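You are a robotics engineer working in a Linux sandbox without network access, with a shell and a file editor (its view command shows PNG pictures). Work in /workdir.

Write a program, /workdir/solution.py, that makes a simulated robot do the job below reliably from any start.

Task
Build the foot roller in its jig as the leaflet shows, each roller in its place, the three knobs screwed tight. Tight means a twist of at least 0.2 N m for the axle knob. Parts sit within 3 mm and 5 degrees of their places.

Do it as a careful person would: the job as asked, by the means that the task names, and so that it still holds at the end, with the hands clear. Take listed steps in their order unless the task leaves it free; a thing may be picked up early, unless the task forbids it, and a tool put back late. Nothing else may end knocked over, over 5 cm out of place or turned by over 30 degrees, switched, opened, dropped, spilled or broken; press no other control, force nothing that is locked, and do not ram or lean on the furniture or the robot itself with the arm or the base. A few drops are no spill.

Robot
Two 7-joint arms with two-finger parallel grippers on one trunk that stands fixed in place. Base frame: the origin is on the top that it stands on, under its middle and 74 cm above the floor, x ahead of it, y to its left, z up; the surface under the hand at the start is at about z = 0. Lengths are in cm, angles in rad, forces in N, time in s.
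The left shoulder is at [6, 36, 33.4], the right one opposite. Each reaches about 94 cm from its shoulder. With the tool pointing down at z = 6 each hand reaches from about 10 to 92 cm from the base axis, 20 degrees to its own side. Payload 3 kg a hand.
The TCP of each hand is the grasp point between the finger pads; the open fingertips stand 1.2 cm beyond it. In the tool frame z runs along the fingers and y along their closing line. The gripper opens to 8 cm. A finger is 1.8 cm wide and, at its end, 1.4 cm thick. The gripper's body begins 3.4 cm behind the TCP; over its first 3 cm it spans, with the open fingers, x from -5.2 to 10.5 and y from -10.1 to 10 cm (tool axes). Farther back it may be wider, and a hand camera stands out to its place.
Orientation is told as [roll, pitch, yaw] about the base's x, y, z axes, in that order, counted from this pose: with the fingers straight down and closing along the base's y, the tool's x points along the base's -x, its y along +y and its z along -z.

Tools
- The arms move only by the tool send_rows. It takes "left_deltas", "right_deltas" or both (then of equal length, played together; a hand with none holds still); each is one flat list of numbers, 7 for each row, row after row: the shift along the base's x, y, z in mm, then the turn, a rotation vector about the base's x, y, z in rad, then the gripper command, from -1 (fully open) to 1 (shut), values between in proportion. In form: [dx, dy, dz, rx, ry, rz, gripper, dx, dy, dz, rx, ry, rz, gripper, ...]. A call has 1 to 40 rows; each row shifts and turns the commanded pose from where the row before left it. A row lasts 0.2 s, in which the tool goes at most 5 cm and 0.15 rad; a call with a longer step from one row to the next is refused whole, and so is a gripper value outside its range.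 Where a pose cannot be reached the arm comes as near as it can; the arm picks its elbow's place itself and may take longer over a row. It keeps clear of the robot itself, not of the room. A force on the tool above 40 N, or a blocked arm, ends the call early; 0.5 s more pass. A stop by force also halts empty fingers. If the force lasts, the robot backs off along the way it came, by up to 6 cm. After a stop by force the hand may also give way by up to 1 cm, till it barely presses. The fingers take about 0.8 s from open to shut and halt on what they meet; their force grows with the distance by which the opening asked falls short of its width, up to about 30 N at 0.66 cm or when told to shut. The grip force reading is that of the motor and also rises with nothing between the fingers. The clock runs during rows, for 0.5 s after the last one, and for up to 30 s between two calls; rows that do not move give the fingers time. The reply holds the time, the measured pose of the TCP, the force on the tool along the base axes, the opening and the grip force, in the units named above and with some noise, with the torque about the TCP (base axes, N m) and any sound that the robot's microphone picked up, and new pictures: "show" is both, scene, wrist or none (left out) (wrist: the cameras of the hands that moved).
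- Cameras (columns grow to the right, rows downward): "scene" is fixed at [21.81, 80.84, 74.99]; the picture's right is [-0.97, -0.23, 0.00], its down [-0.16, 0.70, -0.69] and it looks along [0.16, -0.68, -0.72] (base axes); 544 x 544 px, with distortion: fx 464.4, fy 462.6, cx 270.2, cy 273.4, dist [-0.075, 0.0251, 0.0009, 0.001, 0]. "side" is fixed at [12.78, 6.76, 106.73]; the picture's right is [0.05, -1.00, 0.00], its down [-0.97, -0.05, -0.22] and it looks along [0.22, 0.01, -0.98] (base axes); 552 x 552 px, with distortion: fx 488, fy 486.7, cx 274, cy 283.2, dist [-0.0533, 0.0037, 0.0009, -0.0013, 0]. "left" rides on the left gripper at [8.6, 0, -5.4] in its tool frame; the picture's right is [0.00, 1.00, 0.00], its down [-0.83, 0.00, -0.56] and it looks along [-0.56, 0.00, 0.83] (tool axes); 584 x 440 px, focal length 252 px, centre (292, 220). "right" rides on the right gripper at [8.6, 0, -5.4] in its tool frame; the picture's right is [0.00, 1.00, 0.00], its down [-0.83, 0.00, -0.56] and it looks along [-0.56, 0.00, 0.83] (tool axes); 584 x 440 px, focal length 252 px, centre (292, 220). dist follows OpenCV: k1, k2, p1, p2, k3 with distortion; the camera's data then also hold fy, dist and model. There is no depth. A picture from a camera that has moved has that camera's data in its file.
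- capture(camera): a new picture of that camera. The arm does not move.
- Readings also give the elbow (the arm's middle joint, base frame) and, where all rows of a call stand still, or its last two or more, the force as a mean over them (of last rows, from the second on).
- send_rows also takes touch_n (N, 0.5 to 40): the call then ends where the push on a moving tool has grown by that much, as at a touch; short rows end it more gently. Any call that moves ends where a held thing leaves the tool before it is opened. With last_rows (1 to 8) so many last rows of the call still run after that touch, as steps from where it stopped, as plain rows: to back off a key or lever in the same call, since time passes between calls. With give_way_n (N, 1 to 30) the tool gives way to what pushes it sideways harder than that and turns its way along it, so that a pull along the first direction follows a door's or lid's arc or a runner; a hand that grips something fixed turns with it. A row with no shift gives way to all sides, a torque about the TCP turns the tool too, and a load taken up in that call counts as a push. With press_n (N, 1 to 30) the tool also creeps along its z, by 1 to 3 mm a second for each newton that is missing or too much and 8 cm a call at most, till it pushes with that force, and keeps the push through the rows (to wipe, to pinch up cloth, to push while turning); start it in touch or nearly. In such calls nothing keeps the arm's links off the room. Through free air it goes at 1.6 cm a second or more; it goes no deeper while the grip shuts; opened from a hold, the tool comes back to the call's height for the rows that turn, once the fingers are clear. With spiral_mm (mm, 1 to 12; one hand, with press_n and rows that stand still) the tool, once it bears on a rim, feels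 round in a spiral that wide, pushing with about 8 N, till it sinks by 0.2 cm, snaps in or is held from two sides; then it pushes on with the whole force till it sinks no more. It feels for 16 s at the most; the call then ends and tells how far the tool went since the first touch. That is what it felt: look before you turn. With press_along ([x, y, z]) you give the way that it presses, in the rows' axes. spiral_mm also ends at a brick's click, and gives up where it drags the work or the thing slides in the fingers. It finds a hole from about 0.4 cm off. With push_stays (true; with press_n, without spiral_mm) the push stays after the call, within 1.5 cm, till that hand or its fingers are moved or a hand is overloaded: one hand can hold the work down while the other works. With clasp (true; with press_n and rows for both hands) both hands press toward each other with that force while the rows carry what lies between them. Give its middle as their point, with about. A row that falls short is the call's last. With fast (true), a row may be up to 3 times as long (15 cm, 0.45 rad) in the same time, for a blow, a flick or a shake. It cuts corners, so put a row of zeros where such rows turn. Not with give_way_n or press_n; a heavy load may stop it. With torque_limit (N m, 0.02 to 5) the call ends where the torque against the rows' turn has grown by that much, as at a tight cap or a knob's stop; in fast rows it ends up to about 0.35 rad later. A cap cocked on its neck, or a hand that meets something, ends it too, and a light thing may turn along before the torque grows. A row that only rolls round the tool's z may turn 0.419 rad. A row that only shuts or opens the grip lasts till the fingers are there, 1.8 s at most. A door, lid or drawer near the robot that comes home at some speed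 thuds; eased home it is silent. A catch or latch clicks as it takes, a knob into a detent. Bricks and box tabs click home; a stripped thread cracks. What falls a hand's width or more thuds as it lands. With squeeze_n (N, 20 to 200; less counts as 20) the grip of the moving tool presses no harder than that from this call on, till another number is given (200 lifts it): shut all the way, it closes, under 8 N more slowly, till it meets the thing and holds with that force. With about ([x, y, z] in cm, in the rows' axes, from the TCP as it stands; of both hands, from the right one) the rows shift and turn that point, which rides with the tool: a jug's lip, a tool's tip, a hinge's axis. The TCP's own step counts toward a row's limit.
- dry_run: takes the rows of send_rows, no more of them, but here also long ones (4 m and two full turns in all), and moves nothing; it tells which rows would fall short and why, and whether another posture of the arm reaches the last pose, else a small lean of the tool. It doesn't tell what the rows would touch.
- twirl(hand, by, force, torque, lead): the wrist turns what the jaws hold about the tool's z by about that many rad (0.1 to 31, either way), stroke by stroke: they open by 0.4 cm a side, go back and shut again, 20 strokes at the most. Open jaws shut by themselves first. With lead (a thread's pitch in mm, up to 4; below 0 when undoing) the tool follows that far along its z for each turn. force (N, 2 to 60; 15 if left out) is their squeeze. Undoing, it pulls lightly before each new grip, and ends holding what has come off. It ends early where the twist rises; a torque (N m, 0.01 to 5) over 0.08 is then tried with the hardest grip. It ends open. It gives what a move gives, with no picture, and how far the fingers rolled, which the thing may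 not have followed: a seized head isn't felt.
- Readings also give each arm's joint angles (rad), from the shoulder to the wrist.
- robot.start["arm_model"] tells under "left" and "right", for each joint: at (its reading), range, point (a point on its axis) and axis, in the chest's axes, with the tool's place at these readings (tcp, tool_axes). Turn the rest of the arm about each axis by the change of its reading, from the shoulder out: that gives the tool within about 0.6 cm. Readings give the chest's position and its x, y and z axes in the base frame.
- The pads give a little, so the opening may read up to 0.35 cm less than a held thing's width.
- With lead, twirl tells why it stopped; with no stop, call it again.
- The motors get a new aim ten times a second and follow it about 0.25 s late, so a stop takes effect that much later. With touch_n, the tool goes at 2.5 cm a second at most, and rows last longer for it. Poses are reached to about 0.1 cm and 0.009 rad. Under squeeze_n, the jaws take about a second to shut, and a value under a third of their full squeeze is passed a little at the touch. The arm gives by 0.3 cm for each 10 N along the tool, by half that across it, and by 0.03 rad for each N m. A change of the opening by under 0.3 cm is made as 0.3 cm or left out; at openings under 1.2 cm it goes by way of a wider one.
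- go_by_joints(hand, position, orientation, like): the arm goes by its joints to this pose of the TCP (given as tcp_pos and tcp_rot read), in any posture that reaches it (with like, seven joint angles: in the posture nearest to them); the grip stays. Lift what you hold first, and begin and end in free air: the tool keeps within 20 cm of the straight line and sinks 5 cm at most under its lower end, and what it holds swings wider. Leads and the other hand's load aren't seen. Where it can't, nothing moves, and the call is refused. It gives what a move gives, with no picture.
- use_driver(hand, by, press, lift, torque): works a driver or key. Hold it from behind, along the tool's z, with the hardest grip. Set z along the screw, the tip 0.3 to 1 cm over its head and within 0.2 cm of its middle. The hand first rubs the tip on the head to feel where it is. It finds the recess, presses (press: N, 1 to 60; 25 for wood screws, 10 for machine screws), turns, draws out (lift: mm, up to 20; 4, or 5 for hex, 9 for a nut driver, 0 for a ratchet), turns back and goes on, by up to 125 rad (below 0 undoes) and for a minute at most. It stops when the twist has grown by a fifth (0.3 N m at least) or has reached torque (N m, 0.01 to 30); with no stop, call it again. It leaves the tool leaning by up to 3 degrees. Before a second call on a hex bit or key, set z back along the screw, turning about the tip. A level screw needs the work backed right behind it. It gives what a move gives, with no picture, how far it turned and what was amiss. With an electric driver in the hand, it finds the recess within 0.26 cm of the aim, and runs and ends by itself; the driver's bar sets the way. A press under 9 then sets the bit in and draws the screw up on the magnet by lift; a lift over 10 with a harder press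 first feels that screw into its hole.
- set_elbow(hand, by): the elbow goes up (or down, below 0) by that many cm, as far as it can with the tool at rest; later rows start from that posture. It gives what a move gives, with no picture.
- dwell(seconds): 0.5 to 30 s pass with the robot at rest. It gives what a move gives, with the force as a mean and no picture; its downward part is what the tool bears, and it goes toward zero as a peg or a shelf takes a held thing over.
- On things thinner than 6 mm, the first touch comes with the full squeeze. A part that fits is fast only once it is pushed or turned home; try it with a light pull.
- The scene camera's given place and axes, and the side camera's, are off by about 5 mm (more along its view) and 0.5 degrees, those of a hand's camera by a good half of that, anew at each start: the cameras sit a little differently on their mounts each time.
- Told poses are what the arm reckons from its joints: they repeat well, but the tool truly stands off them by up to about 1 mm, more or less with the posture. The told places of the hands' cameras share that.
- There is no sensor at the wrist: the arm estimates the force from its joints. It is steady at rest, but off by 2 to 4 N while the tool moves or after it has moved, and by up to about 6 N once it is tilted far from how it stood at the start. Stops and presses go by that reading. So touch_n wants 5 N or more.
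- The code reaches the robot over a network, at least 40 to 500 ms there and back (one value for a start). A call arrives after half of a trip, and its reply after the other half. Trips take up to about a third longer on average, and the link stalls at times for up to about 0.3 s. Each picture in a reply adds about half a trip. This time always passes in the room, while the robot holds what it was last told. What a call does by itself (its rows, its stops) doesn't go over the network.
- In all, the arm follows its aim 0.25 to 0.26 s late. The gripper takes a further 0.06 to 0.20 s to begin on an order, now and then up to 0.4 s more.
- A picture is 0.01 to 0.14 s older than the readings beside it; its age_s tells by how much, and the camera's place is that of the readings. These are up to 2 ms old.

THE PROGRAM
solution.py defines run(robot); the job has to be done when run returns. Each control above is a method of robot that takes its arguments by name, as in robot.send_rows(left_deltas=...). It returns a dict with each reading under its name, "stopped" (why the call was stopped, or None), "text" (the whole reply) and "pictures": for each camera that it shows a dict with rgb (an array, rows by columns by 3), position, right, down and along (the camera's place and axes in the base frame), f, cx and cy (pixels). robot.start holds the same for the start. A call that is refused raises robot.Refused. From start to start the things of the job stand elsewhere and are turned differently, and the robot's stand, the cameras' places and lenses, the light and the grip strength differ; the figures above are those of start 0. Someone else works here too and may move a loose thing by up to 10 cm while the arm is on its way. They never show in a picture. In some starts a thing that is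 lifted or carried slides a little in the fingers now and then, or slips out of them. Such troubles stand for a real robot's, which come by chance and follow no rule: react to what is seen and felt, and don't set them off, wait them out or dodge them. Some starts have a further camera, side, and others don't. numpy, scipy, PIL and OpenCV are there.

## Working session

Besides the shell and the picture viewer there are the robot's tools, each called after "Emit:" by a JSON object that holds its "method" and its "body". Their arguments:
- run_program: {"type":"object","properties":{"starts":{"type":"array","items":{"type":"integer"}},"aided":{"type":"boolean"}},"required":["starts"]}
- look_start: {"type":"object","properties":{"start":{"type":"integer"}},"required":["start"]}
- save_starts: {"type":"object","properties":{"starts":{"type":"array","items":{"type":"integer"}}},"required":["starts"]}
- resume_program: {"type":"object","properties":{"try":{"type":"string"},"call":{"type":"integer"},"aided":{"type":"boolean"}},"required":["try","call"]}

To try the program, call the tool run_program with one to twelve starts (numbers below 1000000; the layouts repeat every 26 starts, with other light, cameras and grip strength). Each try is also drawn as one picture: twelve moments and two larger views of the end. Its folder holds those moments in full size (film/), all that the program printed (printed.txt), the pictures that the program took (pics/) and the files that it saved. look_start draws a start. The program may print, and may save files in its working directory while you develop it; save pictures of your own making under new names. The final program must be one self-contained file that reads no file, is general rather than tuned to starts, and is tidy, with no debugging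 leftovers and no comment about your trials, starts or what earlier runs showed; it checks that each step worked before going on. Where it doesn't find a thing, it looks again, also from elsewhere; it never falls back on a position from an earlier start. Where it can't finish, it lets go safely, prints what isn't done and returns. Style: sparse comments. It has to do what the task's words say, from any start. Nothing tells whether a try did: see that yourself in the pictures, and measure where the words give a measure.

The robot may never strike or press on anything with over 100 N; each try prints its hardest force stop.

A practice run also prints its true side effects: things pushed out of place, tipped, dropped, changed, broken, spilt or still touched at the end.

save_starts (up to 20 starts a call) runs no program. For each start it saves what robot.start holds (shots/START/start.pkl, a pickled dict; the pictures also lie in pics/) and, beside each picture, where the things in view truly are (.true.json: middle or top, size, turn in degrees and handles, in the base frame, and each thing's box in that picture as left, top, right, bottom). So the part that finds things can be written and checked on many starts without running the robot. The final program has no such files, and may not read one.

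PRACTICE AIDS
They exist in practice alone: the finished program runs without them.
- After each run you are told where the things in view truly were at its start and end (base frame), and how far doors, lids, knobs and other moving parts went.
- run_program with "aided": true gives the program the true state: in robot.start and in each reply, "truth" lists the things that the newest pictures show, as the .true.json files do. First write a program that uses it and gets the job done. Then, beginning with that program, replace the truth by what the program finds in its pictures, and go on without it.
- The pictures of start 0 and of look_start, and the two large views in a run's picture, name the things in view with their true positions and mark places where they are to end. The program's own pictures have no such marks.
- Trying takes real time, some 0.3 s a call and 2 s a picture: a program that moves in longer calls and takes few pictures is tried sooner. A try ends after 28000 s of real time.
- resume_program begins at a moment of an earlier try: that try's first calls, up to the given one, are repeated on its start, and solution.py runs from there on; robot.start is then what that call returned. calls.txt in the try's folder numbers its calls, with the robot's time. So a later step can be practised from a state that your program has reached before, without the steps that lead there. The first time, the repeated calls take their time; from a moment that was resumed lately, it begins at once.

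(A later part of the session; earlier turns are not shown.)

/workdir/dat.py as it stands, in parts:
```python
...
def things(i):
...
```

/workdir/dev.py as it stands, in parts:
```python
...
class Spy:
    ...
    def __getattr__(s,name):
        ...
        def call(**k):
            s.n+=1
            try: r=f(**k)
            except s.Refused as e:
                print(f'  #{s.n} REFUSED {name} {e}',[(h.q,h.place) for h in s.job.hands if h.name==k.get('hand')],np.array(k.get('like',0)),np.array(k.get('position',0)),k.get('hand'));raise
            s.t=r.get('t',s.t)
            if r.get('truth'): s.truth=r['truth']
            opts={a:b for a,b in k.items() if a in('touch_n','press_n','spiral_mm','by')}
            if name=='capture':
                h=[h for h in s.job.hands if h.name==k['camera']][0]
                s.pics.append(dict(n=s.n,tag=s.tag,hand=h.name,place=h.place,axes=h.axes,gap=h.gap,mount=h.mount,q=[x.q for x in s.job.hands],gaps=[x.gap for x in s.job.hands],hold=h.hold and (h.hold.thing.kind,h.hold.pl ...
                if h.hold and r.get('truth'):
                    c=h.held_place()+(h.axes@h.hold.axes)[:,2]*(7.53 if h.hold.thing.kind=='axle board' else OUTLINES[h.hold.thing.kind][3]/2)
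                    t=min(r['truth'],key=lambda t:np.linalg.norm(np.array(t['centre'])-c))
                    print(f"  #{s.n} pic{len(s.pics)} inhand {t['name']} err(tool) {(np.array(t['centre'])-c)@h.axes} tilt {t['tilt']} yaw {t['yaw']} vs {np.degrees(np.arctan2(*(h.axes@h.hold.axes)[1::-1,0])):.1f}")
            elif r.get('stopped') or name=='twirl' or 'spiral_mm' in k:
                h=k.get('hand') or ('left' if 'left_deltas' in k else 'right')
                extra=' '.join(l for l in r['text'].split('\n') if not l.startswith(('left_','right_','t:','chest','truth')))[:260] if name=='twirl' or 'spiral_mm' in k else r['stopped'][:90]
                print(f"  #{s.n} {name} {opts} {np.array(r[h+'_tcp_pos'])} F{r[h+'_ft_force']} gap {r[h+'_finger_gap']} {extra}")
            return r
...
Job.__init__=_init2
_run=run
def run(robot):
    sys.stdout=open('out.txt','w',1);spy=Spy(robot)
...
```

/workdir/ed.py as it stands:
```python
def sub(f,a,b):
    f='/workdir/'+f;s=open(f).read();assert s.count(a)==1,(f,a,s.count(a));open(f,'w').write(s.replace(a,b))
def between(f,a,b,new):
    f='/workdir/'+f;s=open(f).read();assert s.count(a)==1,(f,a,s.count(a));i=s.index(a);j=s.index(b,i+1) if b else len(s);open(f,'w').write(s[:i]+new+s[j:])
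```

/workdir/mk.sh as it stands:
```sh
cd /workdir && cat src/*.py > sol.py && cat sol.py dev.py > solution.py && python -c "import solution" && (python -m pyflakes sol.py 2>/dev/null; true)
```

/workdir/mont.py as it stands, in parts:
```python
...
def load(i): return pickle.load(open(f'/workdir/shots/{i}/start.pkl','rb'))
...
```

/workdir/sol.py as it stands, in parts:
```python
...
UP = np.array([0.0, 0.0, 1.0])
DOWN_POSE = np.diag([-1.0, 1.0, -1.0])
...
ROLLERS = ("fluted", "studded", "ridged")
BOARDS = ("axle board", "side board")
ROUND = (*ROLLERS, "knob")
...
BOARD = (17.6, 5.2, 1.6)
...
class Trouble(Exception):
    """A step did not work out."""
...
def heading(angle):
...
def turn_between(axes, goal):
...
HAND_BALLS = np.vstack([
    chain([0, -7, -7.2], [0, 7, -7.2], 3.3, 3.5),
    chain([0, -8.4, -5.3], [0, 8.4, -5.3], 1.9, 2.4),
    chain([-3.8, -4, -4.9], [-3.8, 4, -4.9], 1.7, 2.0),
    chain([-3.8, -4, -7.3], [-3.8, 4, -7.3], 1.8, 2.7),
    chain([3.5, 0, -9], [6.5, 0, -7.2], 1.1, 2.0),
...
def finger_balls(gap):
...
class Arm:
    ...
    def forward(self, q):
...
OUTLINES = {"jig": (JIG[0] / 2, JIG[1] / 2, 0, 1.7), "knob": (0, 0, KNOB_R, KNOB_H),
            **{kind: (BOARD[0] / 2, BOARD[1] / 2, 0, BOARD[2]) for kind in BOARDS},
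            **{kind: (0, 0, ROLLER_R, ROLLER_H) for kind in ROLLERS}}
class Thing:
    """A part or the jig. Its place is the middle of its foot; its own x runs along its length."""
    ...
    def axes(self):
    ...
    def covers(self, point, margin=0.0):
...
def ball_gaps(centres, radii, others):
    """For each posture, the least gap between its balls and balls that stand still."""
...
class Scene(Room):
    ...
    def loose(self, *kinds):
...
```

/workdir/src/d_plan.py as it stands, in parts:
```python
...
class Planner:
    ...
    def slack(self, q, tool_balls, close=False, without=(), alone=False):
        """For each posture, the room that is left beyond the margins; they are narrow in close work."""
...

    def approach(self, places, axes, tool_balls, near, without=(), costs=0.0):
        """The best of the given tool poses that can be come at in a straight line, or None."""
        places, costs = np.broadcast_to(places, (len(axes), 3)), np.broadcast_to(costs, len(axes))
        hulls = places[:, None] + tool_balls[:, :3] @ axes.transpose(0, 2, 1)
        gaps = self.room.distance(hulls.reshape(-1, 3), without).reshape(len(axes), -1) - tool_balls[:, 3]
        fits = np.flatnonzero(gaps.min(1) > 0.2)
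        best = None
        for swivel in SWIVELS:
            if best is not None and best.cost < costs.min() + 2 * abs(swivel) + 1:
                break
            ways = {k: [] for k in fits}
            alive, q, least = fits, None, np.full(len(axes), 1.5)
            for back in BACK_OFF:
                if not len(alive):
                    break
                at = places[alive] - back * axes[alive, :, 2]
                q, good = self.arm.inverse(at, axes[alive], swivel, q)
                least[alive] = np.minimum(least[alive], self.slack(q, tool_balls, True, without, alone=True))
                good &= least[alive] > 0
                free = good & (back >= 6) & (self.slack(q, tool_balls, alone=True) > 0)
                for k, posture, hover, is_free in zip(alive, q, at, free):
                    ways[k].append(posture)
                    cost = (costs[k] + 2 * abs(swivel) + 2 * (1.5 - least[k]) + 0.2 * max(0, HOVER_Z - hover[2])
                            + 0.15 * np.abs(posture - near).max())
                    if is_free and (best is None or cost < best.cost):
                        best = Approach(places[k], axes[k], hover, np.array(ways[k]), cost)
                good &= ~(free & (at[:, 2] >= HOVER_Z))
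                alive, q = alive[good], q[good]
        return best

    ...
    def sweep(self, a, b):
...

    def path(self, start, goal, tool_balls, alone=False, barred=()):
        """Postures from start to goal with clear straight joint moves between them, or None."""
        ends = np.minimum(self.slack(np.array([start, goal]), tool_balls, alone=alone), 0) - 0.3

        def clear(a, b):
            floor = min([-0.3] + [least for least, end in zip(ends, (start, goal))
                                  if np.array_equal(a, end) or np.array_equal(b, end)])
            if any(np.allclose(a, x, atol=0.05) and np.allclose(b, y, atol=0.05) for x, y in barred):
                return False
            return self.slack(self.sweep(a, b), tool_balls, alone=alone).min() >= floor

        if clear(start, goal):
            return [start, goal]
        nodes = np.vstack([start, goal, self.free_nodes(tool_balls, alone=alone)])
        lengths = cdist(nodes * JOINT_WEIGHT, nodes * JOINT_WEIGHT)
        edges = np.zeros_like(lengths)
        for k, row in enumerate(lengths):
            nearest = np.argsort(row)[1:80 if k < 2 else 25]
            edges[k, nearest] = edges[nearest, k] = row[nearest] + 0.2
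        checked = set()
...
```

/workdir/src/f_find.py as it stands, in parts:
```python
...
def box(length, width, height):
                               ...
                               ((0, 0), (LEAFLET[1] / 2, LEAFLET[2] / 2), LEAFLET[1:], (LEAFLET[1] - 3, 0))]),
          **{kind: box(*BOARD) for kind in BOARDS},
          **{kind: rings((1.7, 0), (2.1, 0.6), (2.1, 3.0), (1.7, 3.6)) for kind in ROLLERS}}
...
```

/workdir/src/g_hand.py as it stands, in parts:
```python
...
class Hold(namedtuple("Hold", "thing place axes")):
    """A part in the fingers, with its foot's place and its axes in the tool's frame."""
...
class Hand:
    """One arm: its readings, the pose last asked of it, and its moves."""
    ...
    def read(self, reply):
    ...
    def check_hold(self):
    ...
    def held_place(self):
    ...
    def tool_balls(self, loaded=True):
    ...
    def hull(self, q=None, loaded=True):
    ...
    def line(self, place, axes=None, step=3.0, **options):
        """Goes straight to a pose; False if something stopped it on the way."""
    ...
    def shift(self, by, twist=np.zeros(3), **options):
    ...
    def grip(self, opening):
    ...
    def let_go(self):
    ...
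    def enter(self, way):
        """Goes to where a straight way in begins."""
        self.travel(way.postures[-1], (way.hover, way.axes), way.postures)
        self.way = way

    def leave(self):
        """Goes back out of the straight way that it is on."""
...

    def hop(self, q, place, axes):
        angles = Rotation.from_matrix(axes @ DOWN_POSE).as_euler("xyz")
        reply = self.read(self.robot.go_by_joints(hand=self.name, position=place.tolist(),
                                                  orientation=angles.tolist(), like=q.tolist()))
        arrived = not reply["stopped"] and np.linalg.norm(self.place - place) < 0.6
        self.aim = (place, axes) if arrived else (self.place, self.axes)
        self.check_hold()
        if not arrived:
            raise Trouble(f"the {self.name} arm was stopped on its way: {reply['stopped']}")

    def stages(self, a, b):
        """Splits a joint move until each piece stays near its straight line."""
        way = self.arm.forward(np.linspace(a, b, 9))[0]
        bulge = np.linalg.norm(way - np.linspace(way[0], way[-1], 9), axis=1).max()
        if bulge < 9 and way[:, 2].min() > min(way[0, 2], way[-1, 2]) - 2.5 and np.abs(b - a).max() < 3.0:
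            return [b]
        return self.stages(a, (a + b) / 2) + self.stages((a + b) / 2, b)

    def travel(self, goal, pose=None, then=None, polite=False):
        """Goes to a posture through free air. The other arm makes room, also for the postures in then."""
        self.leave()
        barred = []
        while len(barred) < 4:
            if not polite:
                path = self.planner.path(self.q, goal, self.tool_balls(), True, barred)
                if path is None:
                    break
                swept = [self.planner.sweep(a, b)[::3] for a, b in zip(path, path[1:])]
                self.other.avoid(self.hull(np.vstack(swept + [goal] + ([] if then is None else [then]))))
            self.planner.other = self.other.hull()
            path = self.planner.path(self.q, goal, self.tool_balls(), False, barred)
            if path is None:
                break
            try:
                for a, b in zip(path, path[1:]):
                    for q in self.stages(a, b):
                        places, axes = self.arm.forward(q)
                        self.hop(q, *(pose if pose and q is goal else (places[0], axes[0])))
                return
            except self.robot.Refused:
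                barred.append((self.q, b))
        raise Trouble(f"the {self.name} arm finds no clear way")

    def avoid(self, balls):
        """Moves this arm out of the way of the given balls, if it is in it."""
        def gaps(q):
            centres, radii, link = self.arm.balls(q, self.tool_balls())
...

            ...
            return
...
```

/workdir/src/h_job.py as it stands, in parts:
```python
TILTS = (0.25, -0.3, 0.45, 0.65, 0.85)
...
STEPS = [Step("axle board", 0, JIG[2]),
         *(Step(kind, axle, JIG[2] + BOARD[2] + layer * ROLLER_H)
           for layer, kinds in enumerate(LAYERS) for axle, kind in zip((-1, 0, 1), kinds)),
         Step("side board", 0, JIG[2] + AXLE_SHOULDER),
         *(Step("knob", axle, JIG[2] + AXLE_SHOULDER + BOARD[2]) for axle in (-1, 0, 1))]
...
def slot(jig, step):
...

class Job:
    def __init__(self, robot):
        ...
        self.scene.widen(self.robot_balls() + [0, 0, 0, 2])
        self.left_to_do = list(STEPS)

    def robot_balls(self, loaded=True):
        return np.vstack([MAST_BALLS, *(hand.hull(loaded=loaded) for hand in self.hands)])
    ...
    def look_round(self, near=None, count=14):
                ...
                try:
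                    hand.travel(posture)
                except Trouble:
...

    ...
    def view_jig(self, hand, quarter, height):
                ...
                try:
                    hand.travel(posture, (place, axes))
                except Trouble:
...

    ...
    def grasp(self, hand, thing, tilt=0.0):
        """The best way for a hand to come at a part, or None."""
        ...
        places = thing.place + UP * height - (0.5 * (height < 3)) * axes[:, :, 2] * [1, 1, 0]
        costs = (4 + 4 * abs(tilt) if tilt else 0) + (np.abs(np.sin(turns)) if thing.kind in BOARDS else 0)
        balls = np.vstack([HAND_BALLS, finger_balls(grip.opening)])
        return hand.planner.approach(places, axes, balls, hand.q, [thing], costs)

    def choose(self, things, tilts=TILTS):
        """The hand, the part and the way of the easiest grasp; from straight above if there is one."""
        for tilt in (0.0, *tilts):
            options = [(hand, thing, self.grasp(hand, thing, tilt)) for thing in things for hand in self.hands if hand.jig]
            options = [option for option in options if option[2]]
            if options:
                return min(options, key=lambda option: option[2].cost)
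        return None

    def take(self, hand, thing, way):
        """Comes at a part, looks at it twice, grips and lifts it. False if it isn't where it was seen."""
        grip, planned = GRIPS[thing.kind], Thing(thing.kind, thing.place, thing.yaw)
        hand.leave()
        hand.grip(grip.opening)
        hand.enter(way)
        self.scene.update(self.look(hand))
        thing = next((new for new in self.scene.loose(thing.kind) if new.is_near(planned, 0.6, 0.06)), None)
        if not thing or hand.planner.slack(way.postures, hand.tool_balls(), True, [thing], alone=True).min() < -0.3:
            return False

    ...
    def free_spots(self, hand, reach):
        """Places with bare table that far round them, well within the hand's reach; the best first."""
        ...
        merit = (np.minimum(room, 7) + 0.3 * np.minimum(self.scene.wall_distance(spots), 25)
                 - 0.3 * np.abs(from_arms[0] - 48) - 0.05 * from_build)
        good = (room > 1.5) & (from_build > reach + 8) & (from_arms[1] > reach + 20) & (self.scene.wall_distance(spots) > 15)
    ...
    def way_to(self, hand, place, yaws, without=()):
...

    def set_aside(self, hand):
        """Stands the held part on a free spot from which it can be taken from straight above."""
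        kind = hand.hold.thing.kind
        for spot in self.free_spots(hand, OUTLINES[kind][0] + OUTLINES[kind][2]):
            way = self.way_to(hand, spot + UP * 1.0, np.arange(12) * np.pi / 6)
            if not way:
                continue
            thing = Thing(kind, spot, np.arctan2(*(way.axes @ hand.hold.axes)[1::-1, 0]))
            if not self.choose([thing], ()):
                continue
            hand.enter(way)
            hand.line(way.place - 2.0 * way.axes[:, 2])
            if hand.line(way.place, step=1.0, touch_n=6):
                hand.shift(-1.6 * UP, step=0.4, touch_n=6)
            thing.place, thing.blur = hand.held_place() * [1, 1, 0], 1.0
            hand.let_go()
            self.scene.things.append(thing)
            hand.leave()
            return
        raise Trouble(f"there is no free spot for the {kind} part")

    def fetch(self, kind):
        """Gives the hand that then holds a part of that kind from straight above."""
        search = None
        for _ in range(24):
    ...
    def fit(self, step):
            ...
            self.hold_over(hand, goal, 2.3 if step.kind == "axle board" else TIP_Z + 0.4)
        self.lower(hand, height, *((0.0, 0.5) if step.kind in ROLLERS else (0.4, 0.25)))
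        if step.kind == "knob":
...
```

```bash
cd /workdir && cat runs/012_start1/out.txt | cut -c1-250 | grep -v "^#.*fit " | head -70; python - <<'E'
import pickle,numpy as np
np.set_printoptions(precision=2,suppress=True,linewidth=200)
P,st=pickle.load(open('/workdir/runs/012_start0/log.pkl','rb'))
print(P[-1]['q'],P[-1]['place'])
E
sed -n '200,210p' runs/012_start0/calls.txt | cut -c1-250
```

```text
#0 t0 cpu0 pic0 survey
  missing set() 15
#11 t18 cpu4 pic4 calibrate left
  mount [ 0.28 -1.39  0.01] [ 0.15 -0.01 -0.02] (array([37.52, -4.12,  0.  ]), np.float64(90.25))
#22 t34 cpu5 pic9 calibrate right
  mount [-3.57  1.84 -3.95] [-0.01 -0.21 -0.06] (array([37.52, -4.02,  0.  ]), np.float64(90.07))
#32 t51 cpu6 pic13 make_room
#32 t51 cpu6 pic13 take right axle board@[17.75 15.1   0.  ] cost1.3 tilt0.00 yaw2.1
  #44 pic16 inhand axle board err(tool) [-0.04  0.02 -0.02] tilt 0 yaw -90.0 vs 90.0
hold axle board [-0.    0.    0.22 -0.   -0.01 -0.  ] 0.91
  #47 pic17 inhand axle board err(tool) [ 0.05 -0.01 -0.2 ] tilt 1 yaw -90.0 vs 89.8
hold axle board [ 0.03 -0.   -0.06  0.    0.   -0.  ] 0.74
  #50 send_rows {'touch_n': 6} [37.49 -3.95 13.81] F[1.1, 0.1, -0.9] gap 0.97 stopped in row 4 (right hand): the force on the tool changed by as much as was asked; the 
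#52 t73 cpu7 pic17 take left fluted@[ 46.41 -13.62   0.  ] cost0.1 tilt0.00 yaw0.3
  #65 pic20 inhand fluted roller err(tool) [0.03 0.03 0.01] tilt 0 yaw -115.0 vs -89.4
#70 t99 cpu8 pic20 take left studded@[ 31.9  -22.94   0.  ] cost0.1 tilt0.00 yaw-1.6
  #80 send_rows {} [ 31.87 -22.88  12.52] F[-0.1, 0.9, 0.2] gap 0.0 stopped in row 4 (left hand): the held thing left the tool; the commanded pose is now the 
Trying again: the studded part slipped out of the fingers.
#80 t110 cpu8 pic22 recover the studded part slipped out of the fingers
#85 t117 cpu9 pic23 take left studded@[ 29.9  -25.04   0.  ] cost0.1 tilt0.00 yaw-1.9
  #98 pic26 inhand studded roller err(tool) [-0.01 -0.03  0.01] tilt 0 yaw 64.0 vs -89.8
#103 t141 cpu10 pic26 take left fluted@[ 13.38 -20.46   0.  ] cost0.1 tilt0.00 yaw-1.9
  #115 pic29 inhand fluted roller err(tool) [ 0.2  -0.07  0.01] tilt 0 yaw 90.0 vs -90.0
#120 t164 cpu11 pic29 take right studded@[47.01  2.62  0.  ] cost0.1 tilt0.00 yaw-2.8
  #134 pic32 inhand studded roller err(tool) [-0.3  -0.01  0.02] tilt 0 yaw 70.0 vs 90.4
  #137 send_rows {'touch_n': 6} [37.49 -9.78 18.35] F[1.8, 1.8, -2.1] gap 4.33 stopped in row 3 (right hand): the force on the tool changed by as much as was asked; the 
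  #138 send_rows {'touch_n': 9} [37.54 -9.76 16.  ] F[0.9, 1.0, 1.7] gap 4.31 stopped in row 7 (right hand): the force on the tool changed by as much as was asked; the 
  #139 send_rows {'press_n': 10, 'spiral_mm': 4} [ 37.6  -10.    12.44] F[0.4, 2.0, 3.1] gap 4.31 right joints allow a turn about the tool's z of: [2.967, -2.618] the right tool went since the first touch: [0.05, -0.25, -3.57] stopped in row 2 (right
#141 t199 cpu12 pic32 take right ridged@[ 25.55 -10.02   0.  ] cost0.1 tilt0.00 yaw2.5
  #153 pic35 inhand ridged roller err(tool) [0.15 0.03 0.  ] tilt 0 yaw -66.0 vs 90.2
  #156 send_rows {'touch_n': 6} [37.5  -4.02 15.97] F[1.1, 1.2, 0.9] gap 4.37 stopped in row 8 (right hand): the force on the tool changed by as much as was asked; the 
#159 t221 cpu12 pic35 take right studded@[ 56.43 -41.2    0.  ] cost0.1 tilt0.00 yaw1.3
  #171 pic38 inhand studded roller err(tool) [-0.02  0.04 -0.05] tilt 0 yaw -31.0 vs 90.1
#176 t243 cpu13 pic38 take right fluted@[ 48.57 -47.09   0.  ] cost0.1 tilt0.00 yaw0.9
  #188 pic41 inhand fluted roller err(tool) [ 0.04 -0.01 -0.03] tilt 0 yaw -107.0 vs 90.1
#193 t264 cpu13 pic41 take left studded@[ 23.89 -36.69   0.  ] cost0.2 tilt0.00 yaw-2.8
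  #207 pic44 inhand studded roller err(tool) [-0.01 -0.03  0.02] tilt 0 yaw -119.0 vs -89.8
#212 t291 cpu14 pic44 take right fluted@[ 29.13 -49.09   0.  ] cost5.2 tilt0.25 yaw0.3
#222 t305 cpu14 pic46 set_aside right
  #228 send_rows {'touch_n': 6} [ 8.11 12.04  2.68] F[0.7, 2.7, 2.6] gap 4.35 stopped in row 4 (right hand): the force on the tool changed by as much as was asked; the 
#230 t320 cpu15 pic46 take left fluted@[ 8.02 11.98  0.  ] cost4.4 tilt0.00 yaw-2.3
  take -> False
#237 t332 cpu15 pic47 take left fluted@[ 7.79 11.87  0.  ] cost4.1 tilt0.00 yaw-2.2
Trying again: the left arm finds no clear way.
#248 t343 cpu17 pic49 recover the left arm finds no clear way
#248 t343 cpu17 pic49 set_aside left
Trying again: the left arm finds no clear way.
#248 t343 cpu18 pic49 recover the left arm finds no clear way
#248 t343 cpu18 pic49 set_aside left
Trying again: the left arm finds no clear way.
#248 t343 cpu19 pic49 recover the left arm finds no clear way
#248 t343 cpu19 pic49 set_aside left
Trying again: the left arm finds no clear way.
#248 t343 cpu20 pic49 recover the left arm finds no clear way
#248 t343 cpu20 pic49 set_aside left
Trying again: the left arm finds no clear way.
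#248 t343 cpu22 pic49 recover the left arm finds no clear way
#248 t343 cpu22 pic49 set_aside left
Trying again: the left arm finds no clear way.
Not done, as the left arm finds no clear way: fluted, side board, knob, knob, knob
END 248 342.6 cpu 22.967558324
[array([ 1.04, -1.09, -0.78,  2.57, -0.68,  1.52, -1.31]), array([ 1.05,  0.3 , -0.03,  1.96,  0.01,  0.87, -0.56])] [37.46 16.07 22.03]
200 320.9 s send_rows
201 322.3 s send_rows
202 323.4 s send_rows
203 325.7 s go_by_joints
204 328.3 s go_by_joints
205 331.3 s go_by_joints
206 334.5 s go_by_joints
207 336.6 s go_by_joints
208 339.2 s go_by_joints
209 341.3 s send_rows
210 344.4 s go_by_joints
```

```bash
cd /workdir && python - <<'E'
from ed import *
sub('src/f_find.py','**{kind: box(*BOARD) for kind in BOARDS},','**{kind: box(17.51, 5.17, 1.52) for kind in BOARDS},')
between('src/d_plan.py','    def path(','        if clear(start, goal)','''    def path(self, start, goal, tool_balls, alone=False):
        """Postures from start to goal with clear straight joint moves between them, or None."""
        return self.search(start, goal, tool_balls, alone, 0.3) or self.search(start, goal, tool_balls, alone, 1.1)

    def search(self, start, goal, tool_balls, alone, give):
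        """The margins may give by that much, and near the two ends by what they lack there."""
        ends = np.minimum(self.slack(np.array([start, goal]), tool_balls, alone=alone), 0)

        def clear(a, b):
            lacks = [lack for lack, end in zip(ends, (start, goal)) if np.array_equal(a, end) or np.array_equal(b, end)]
            floor = min([-give] + [lack - 0.3 for lack in lacks])
            return self.slack(self.sweep(a, b), tool_balls, alone=alone).min() >= floor

''')
between('src/g_hand.py','    def hop(','    def stages(','''    def hop(self, q):
        """Goes by the joints to a posture; False if the robot won't."""
        (place,), (axes,) = self.arm.forward(q)
        angles = Rotation.from_matrix(axes @ DOWN_POSE).as_euler("xyz")
        try:
            reply = self.read(self.robot.go_by_joints(hand=self.name, position=place.tolist(),
                                                      orientation=angles.tolist(), like=q.tolist()))
        except self.robot.Refused:
            return False
        arrived = not reply["stopped"] and np.linalg.norm(self.place - place) < 0.6
        self.aim = (place, axes) if arrived else (self.place, self.axes)
        self.check_hold()
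        if not arrived:
            raise Trouble(f"the {self.name} arm was stopped on its way")
        return True

    def follow(self, goal):
        """Makes a straight joint move; what the robot won't do by its joints is done in short lines."""
        for _ in range(16):
            if self.hop(goal):
                return
            (place,), (axes,) = self.arm.forward(goal)
            left = np.linalg.norm(place - self.place) / 9 + np.linalg.norm(turn_between(self.axes, axes))
            if left > 2 and self.hop((self.q + goal) / 2):
                continue
            (place,), (axes,) = self.arm.forward(self.q + (goal - self.q) / max(1.0, left))
            if not self.line(place, axes):
                break
            print("slid", left, self.q, goal)
            if left <= 1:
                return
        raise Trouble(f"the {self.name} arm can't go on")

''')
between('src/g_hand.py','    def travel(','    def avoid(','''    def travel(self, goal, then=(), polite=False):
        """Goes to a posture through free air. The other arm makes room, also for the postures in then."""
        self.leave()
        path = None if polite else self.planner.path(self.q, goal, self.tool_balls(), alone=True)
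        if path:
            swept = [self.planner.sweep(a, b)[::3] for a, b in zip(path, path[1:])]
            self.other.avoid(self.hull(np.vstack([*swept, goal, *then])))
        self.planner.other = self.other.hull()
        path = self.planner.path(self.q, goal, self.tool_balls())
        if not path or self.planner.other_gap(np.vstack([goal, *then]), self.tool_balls()) < 0.5:
            raise Trouble(f"the {self.name} arm finds no clear way")
        for a, b in zip(path, path[1:]):
            for q in self.stages(a, b):
                self.follow(q)

''')
sub('src/g_hand.py','self.travel(way.postures[-1], (way.hover, way.axes), way.postures)','self.travel(way.postures[-1], way.postures)')
sub('src/d_plan.py','    def approach(','''    def other_gap(self, q, tool_balls):
        centres, radii, link = self.arm.balls(q, tool_balls)
        return ball_gaps(centres[:, link >= 2], radii[link >= 2], self.other).min()

    def approach(''')
sub('src/h_job.py','hand.travel(posture, (place, axes))','hand.travel(posture)')
sub('src/h_job.py','''        balls = np.vstack([HAND_BALLS, finger_balls(grip.opening)])
        return hand.planner.approach(places, axes, balls, hand.q, [thing], costs)
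''','''        costs += 3 * sum(by is hand and thing.covers(place, 1.0) for by, place in self.setbacks)
        balls = np.vstack([HAND_BALLS, finger_balls(grip.opening)])
        if tilt and thing.kind != "axle board":
            load = Hold(thing, (thing.place - places[0]) @ axes[0], axes[0].T @ thing.axes).balls()
            balls = np.vstack([balls, load - [0, 0, 0, 0.6]])
        return hand.planner.approach(places, axes, balls, hand.q, [thing], costs)
''')
sub('src/h_job.py','''        costs = (4 + 4 * abs(tilt) if tilt else 0) + (np.abs(np.sin(turns)) if thing.kind in BOARDS else 0)
''','''        costs = tilt_cost(tilt) + np.abs(np.sin(turns)) * (thing.kind in BOARDS)
''')
sub('src/h_job.py','class Job:','''def tilt_cost(tilt):
    return 4 + 4 * abs(tilt) if tilt else 0.0


class Job:''')
between('src/h_job.py','    def choose(','    def take(','''    def choose(self, things, tilts=TILTS):
        """The hand, the part and the way of the easiest grasp, or None."""
        options = []
        for tilt in (0.0, *tilts):
            if any(way.cost < tilt_cost(tilt) + 1 for *_, way in options):
                break
            ways = [(hand, thing, self.grasp(hand, thing, tilt)) for thing in things for hand in self.hands if hand.jig]
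            options += [option for option in ways if option[2]]
        return min(options, key=lambda option: option[2].cost, default=None)

''')
sub('src/h_job.py','''        self.left_to_do = list(STEPS)
''','''        self.left_to_do = list(STEPS)
        self.setbacks = []
''')
sub('src/h_job.py','''        hand.grip(grip.opening)
        hand.enter(way)
''','''        hand.grip(grip.opening)
        self.setbacks.append((hand, thing.place))
        hand.enter(way)
        self.setbacks.pop()
''')
between('src/h_job.py','    def set_aside(','    def fetch(','''    def set_aside(self, hand):
        """Stands the held part on a free spot from which it can be taken from straight above."""
        kind, options = hand.hold.thing.kind, []
        for spot in self.free_spots(hand, OUTLINES[kind][0] + OUTLINES[kind][2]):
            way = self.way_to(hand, spot + UP * 1.0, np.arange(12) * np.pi / 6)
            thing = way and Thing(kind, spot, np.arctan2(*(way.axes @ hand.hold.axes)[1::-1, 0]))
            again = way and self.choose([thing], ())
            if again:
                options.append((way.cost + again[2].cost, way, thing))
                if options[-1][0] < 1.5:
                    break
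        if not options:
            raise Trouble(f"there is no free spot for the {kind} part")
        _, way, thing = min(options, key=lambda option: option[0])
        hand.enter(way)
        hand.line(way.place - 2.0 * way.axes[:, 2])
        if hand.line(way.place, step=1.0, touch_n=6):
            hand.shift(-1.6 * UP, step=0.4, touch_n=6)
        thing.place, thing.blur = hand.held_place() * [1, 1, 0], 1.0
        hand.let_go()
        self.scene.things.append(thing)
        hand.leave()

''')
sub('src/h_job.py','''                 - 0.3 * np.abs(from_arms[0] - 48) - 0.05 * from_build)''','''                 + 0.3 * np.minimum(spots[:, 0], 24) - 0.3 * np.abs(from_arms[0] - 48) - 0.05 * from_build)''')
sub('src/h_job.py','(0.0, 0.5) if step.kind in ROLLERS else (0.4, 0.25)','(0.0, 0.5) if step.kind in ROLLERS else (0.5, 0.4)')
sub('dev.py',"""print(f'  #{s.n} REFUSED {name} {e}',[(h.q,h.place) for h in s.job.hands if h.name==k.get('hand')],np.array(k.get('like',0)),np.array(k.get('position',0)),k.get('hand'));raise""","""print(f'  #{s.n} REFUSED {name} {str(e)[:40]}',np.array(k.get('position',0)),k.get('hand'));raise""")
sub('dev.py',"_run=run\n","""_travel=Hand.travel
def _travel2(self,goal,then=(),polite=False):
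    try: return _travel(self,goal,then,polite)
    except Slipped: raise
    except Trouble as e:
        R=self.robot;print(f'  #{R.n} travel failed: {e}',self.q,goal)
        pickle.dump(dict(scene=R.job.scene.__dict__,name=self.name,goal=goal,then=then,hands=[dict(q=h.q,balls=h.tool_balls()) for h in R.job.hands]),open(f'fail{R.n}.pkl','wb'));raise
Hand.travel=_travel2
_run=run
""")
E
cat > t8.py <<'E'
from dat import *
import time
from multiprocessing import Pool
class R:
    class Refused(Exception): pass
def world(i):
    r=R();r.start=load(i);J=Job(r);T=things(i);S=J.scene
    S.jig=T[0];T[0].built=True
    for t in T:
        if t.kind=='leaflet': S.leaflet=t
        else: S.things.append(t)
    f=heading(S.jig.yaw-np.pi/2)
    if f[0]<0:f=-f
    rr=np.array([f[1],-f[0],0]);S.walls=np.array([[*f[:2],f@S.jig.place+41],[*rr[:2],rr@S.jig.place+69]])
    for h in J.hands: h.jig=S.jig
    return J
def one(i):
    t0=time.time();J=world(i);S=J.scene;out=[]
    ab=S.loose('axle board')[0]
    for t in [ab]+S.loose('side board',*ROUND):
        c=J.choose([t])
        if not c or c[2].cost>3: out.append(f'{t.kind}{t.place[:2].round()}:'+(f'{c[0].name[0]} {c[2].cost:.1f} t{np.arccos(-c[2].axes[2,2]):.2f} h{c[2].hover[2]:.0f}' if c else 'NONE'))
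        if t is ab:
            S.things.remove(ab)
            for s in STEPS: b=slot(S.jig,s);b.built=True;S.things.append(b)
    return f'{i} {time.time()-t0:.0f}s '+'; '.join(out)
if __name__=='__main__': print('\n'.join(Pool(2).map(one,range(26))))
E
sh mk.sh; python t8.py
```

```text
0 2s knob[36.  2.]:r 8.8 t0.30 h22
1 2s fluted[ 29. -49.]:r 5.1 t0.25 h20
2 2s 
3 3s fluted[ 20. -46.]:r 6.9 t0.65 h23; fluted[ 12. -52.]:r 7.3 t0.65 h17; studded[ 32. -44.]:r 5.3 t0.25 h20; knob[ 48. -18.]:r 8.4 t0.45 h21
4 2s axle board[26. 55.]:l 6.2 t0.30 h22; studded[10. 11.]:r 4.4 t0.00 h9
5 2s knob[30. -5.]:r 7.8 t0.25 h22
6 2s axle board[10. 24.]:r 8.3 t0.30 h22; fluted[45. -6.]:NONE
7 2s axle board[25. 39.]:r 3.8 t0.00 h20
8 2s fluted[ 29. -43.]:r 4.5 t0.00 h9
9 3s ridged[ 25. -42.]:r 6.0 t0.45 h22; fluted[  2. -50.]:r 8.8 t0.85 h22; knob[ 18. -46.]:r 8.7 t0.65 h22; knob[ 26. -51.]:r 5.2 t0.25 h22
10 2s axle board[24. 37.]:r 4.5 t0.00 h20; side board[36. 41.]:l 3.7 t0.00 h8; ridged[8. 9.]:r 6.4 t0.45 h22
11 2s knob[29.  5.]:r 6.7 t0.30 h22
12 2s side board[21. 55.]:l 5.7 t0.30 h22; knob[10.  8.]:r 6.0 t0.25 h22
13 2s fluted[ 9. -7.]:l 7.9 t0.30 h20
14 2s 
15 2s studded[ 31. -40.]:r 4.4 tnan h9; knob[ 36. -10.]:r 6.0 t0.30 h22
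16 2s axle board[27. 42.]:r 7.0 t0.30 h22; side board[21. 22.]:l 8.8 t0.45 h21; fluted[34. -9.]:r 7.9 t0.30 h20
17 2s axle board[27. 51.]:l 6.3 t0.30 h22; fluted[11.  5.]:l 7.2 t0.30 h20; knob[45. 24.]:l 8.2 t0.30 h22
18 2s side board[47. 14.]:NONE; knob[40. 27.]:l 5.6 t0.30 h22
19 2s studded[ 26. -50.]:r 4.5 t0.00 h9; fluted[ 12. -50.]:r 6.8 t0.65 h23; studded[ 20. -61.]:r 5.3 t0.25 h20; knob[ 48. -18.]:NONE
20 2s axle board[27. 42.]:r 6.8 t0.30 h22; knob[44. 23.]:NONE
21 1s fluted[ 24. -52.]:r 4.4 t0.00 h9; knob[26. -5.]:NONE
22 2s studded[  5. -22.]:l 6.4 t0.30 h20
23 3s studded[ 12. -65.]:r 5.1 t0.25 h20; ridged[ 31. -40.]:r 5.7 t0.00 h9; fluted[ 20. -48.]:r 7.1 t0.65 h23; knob[ 17. -55.]:r 6.1 t0.45 h21
24 2s axle board[22. 36.]:r 4.7 t0.00 h20; side board[47. 25.]:l 7.3 t0.25 h22; studded[46.  7.]:l 7.1 t0.30 h20
25 2s studded[11.  5.]:r 7.9 t0.25 h20/workdir/t8.py:22: RuntimeWarning: invalid value encountered in arccos
  if not c or c[2].cost>3: out.append(f'{t.kind}{t.place[:2].round()}:'+(f'{c[0].name[0]} {c[2].cost:.1f} t{np.arccos(-c[2].axes[2,2]):.2f} h{c[2].hover[2]:.0f}' if c else 'NONE'))
```

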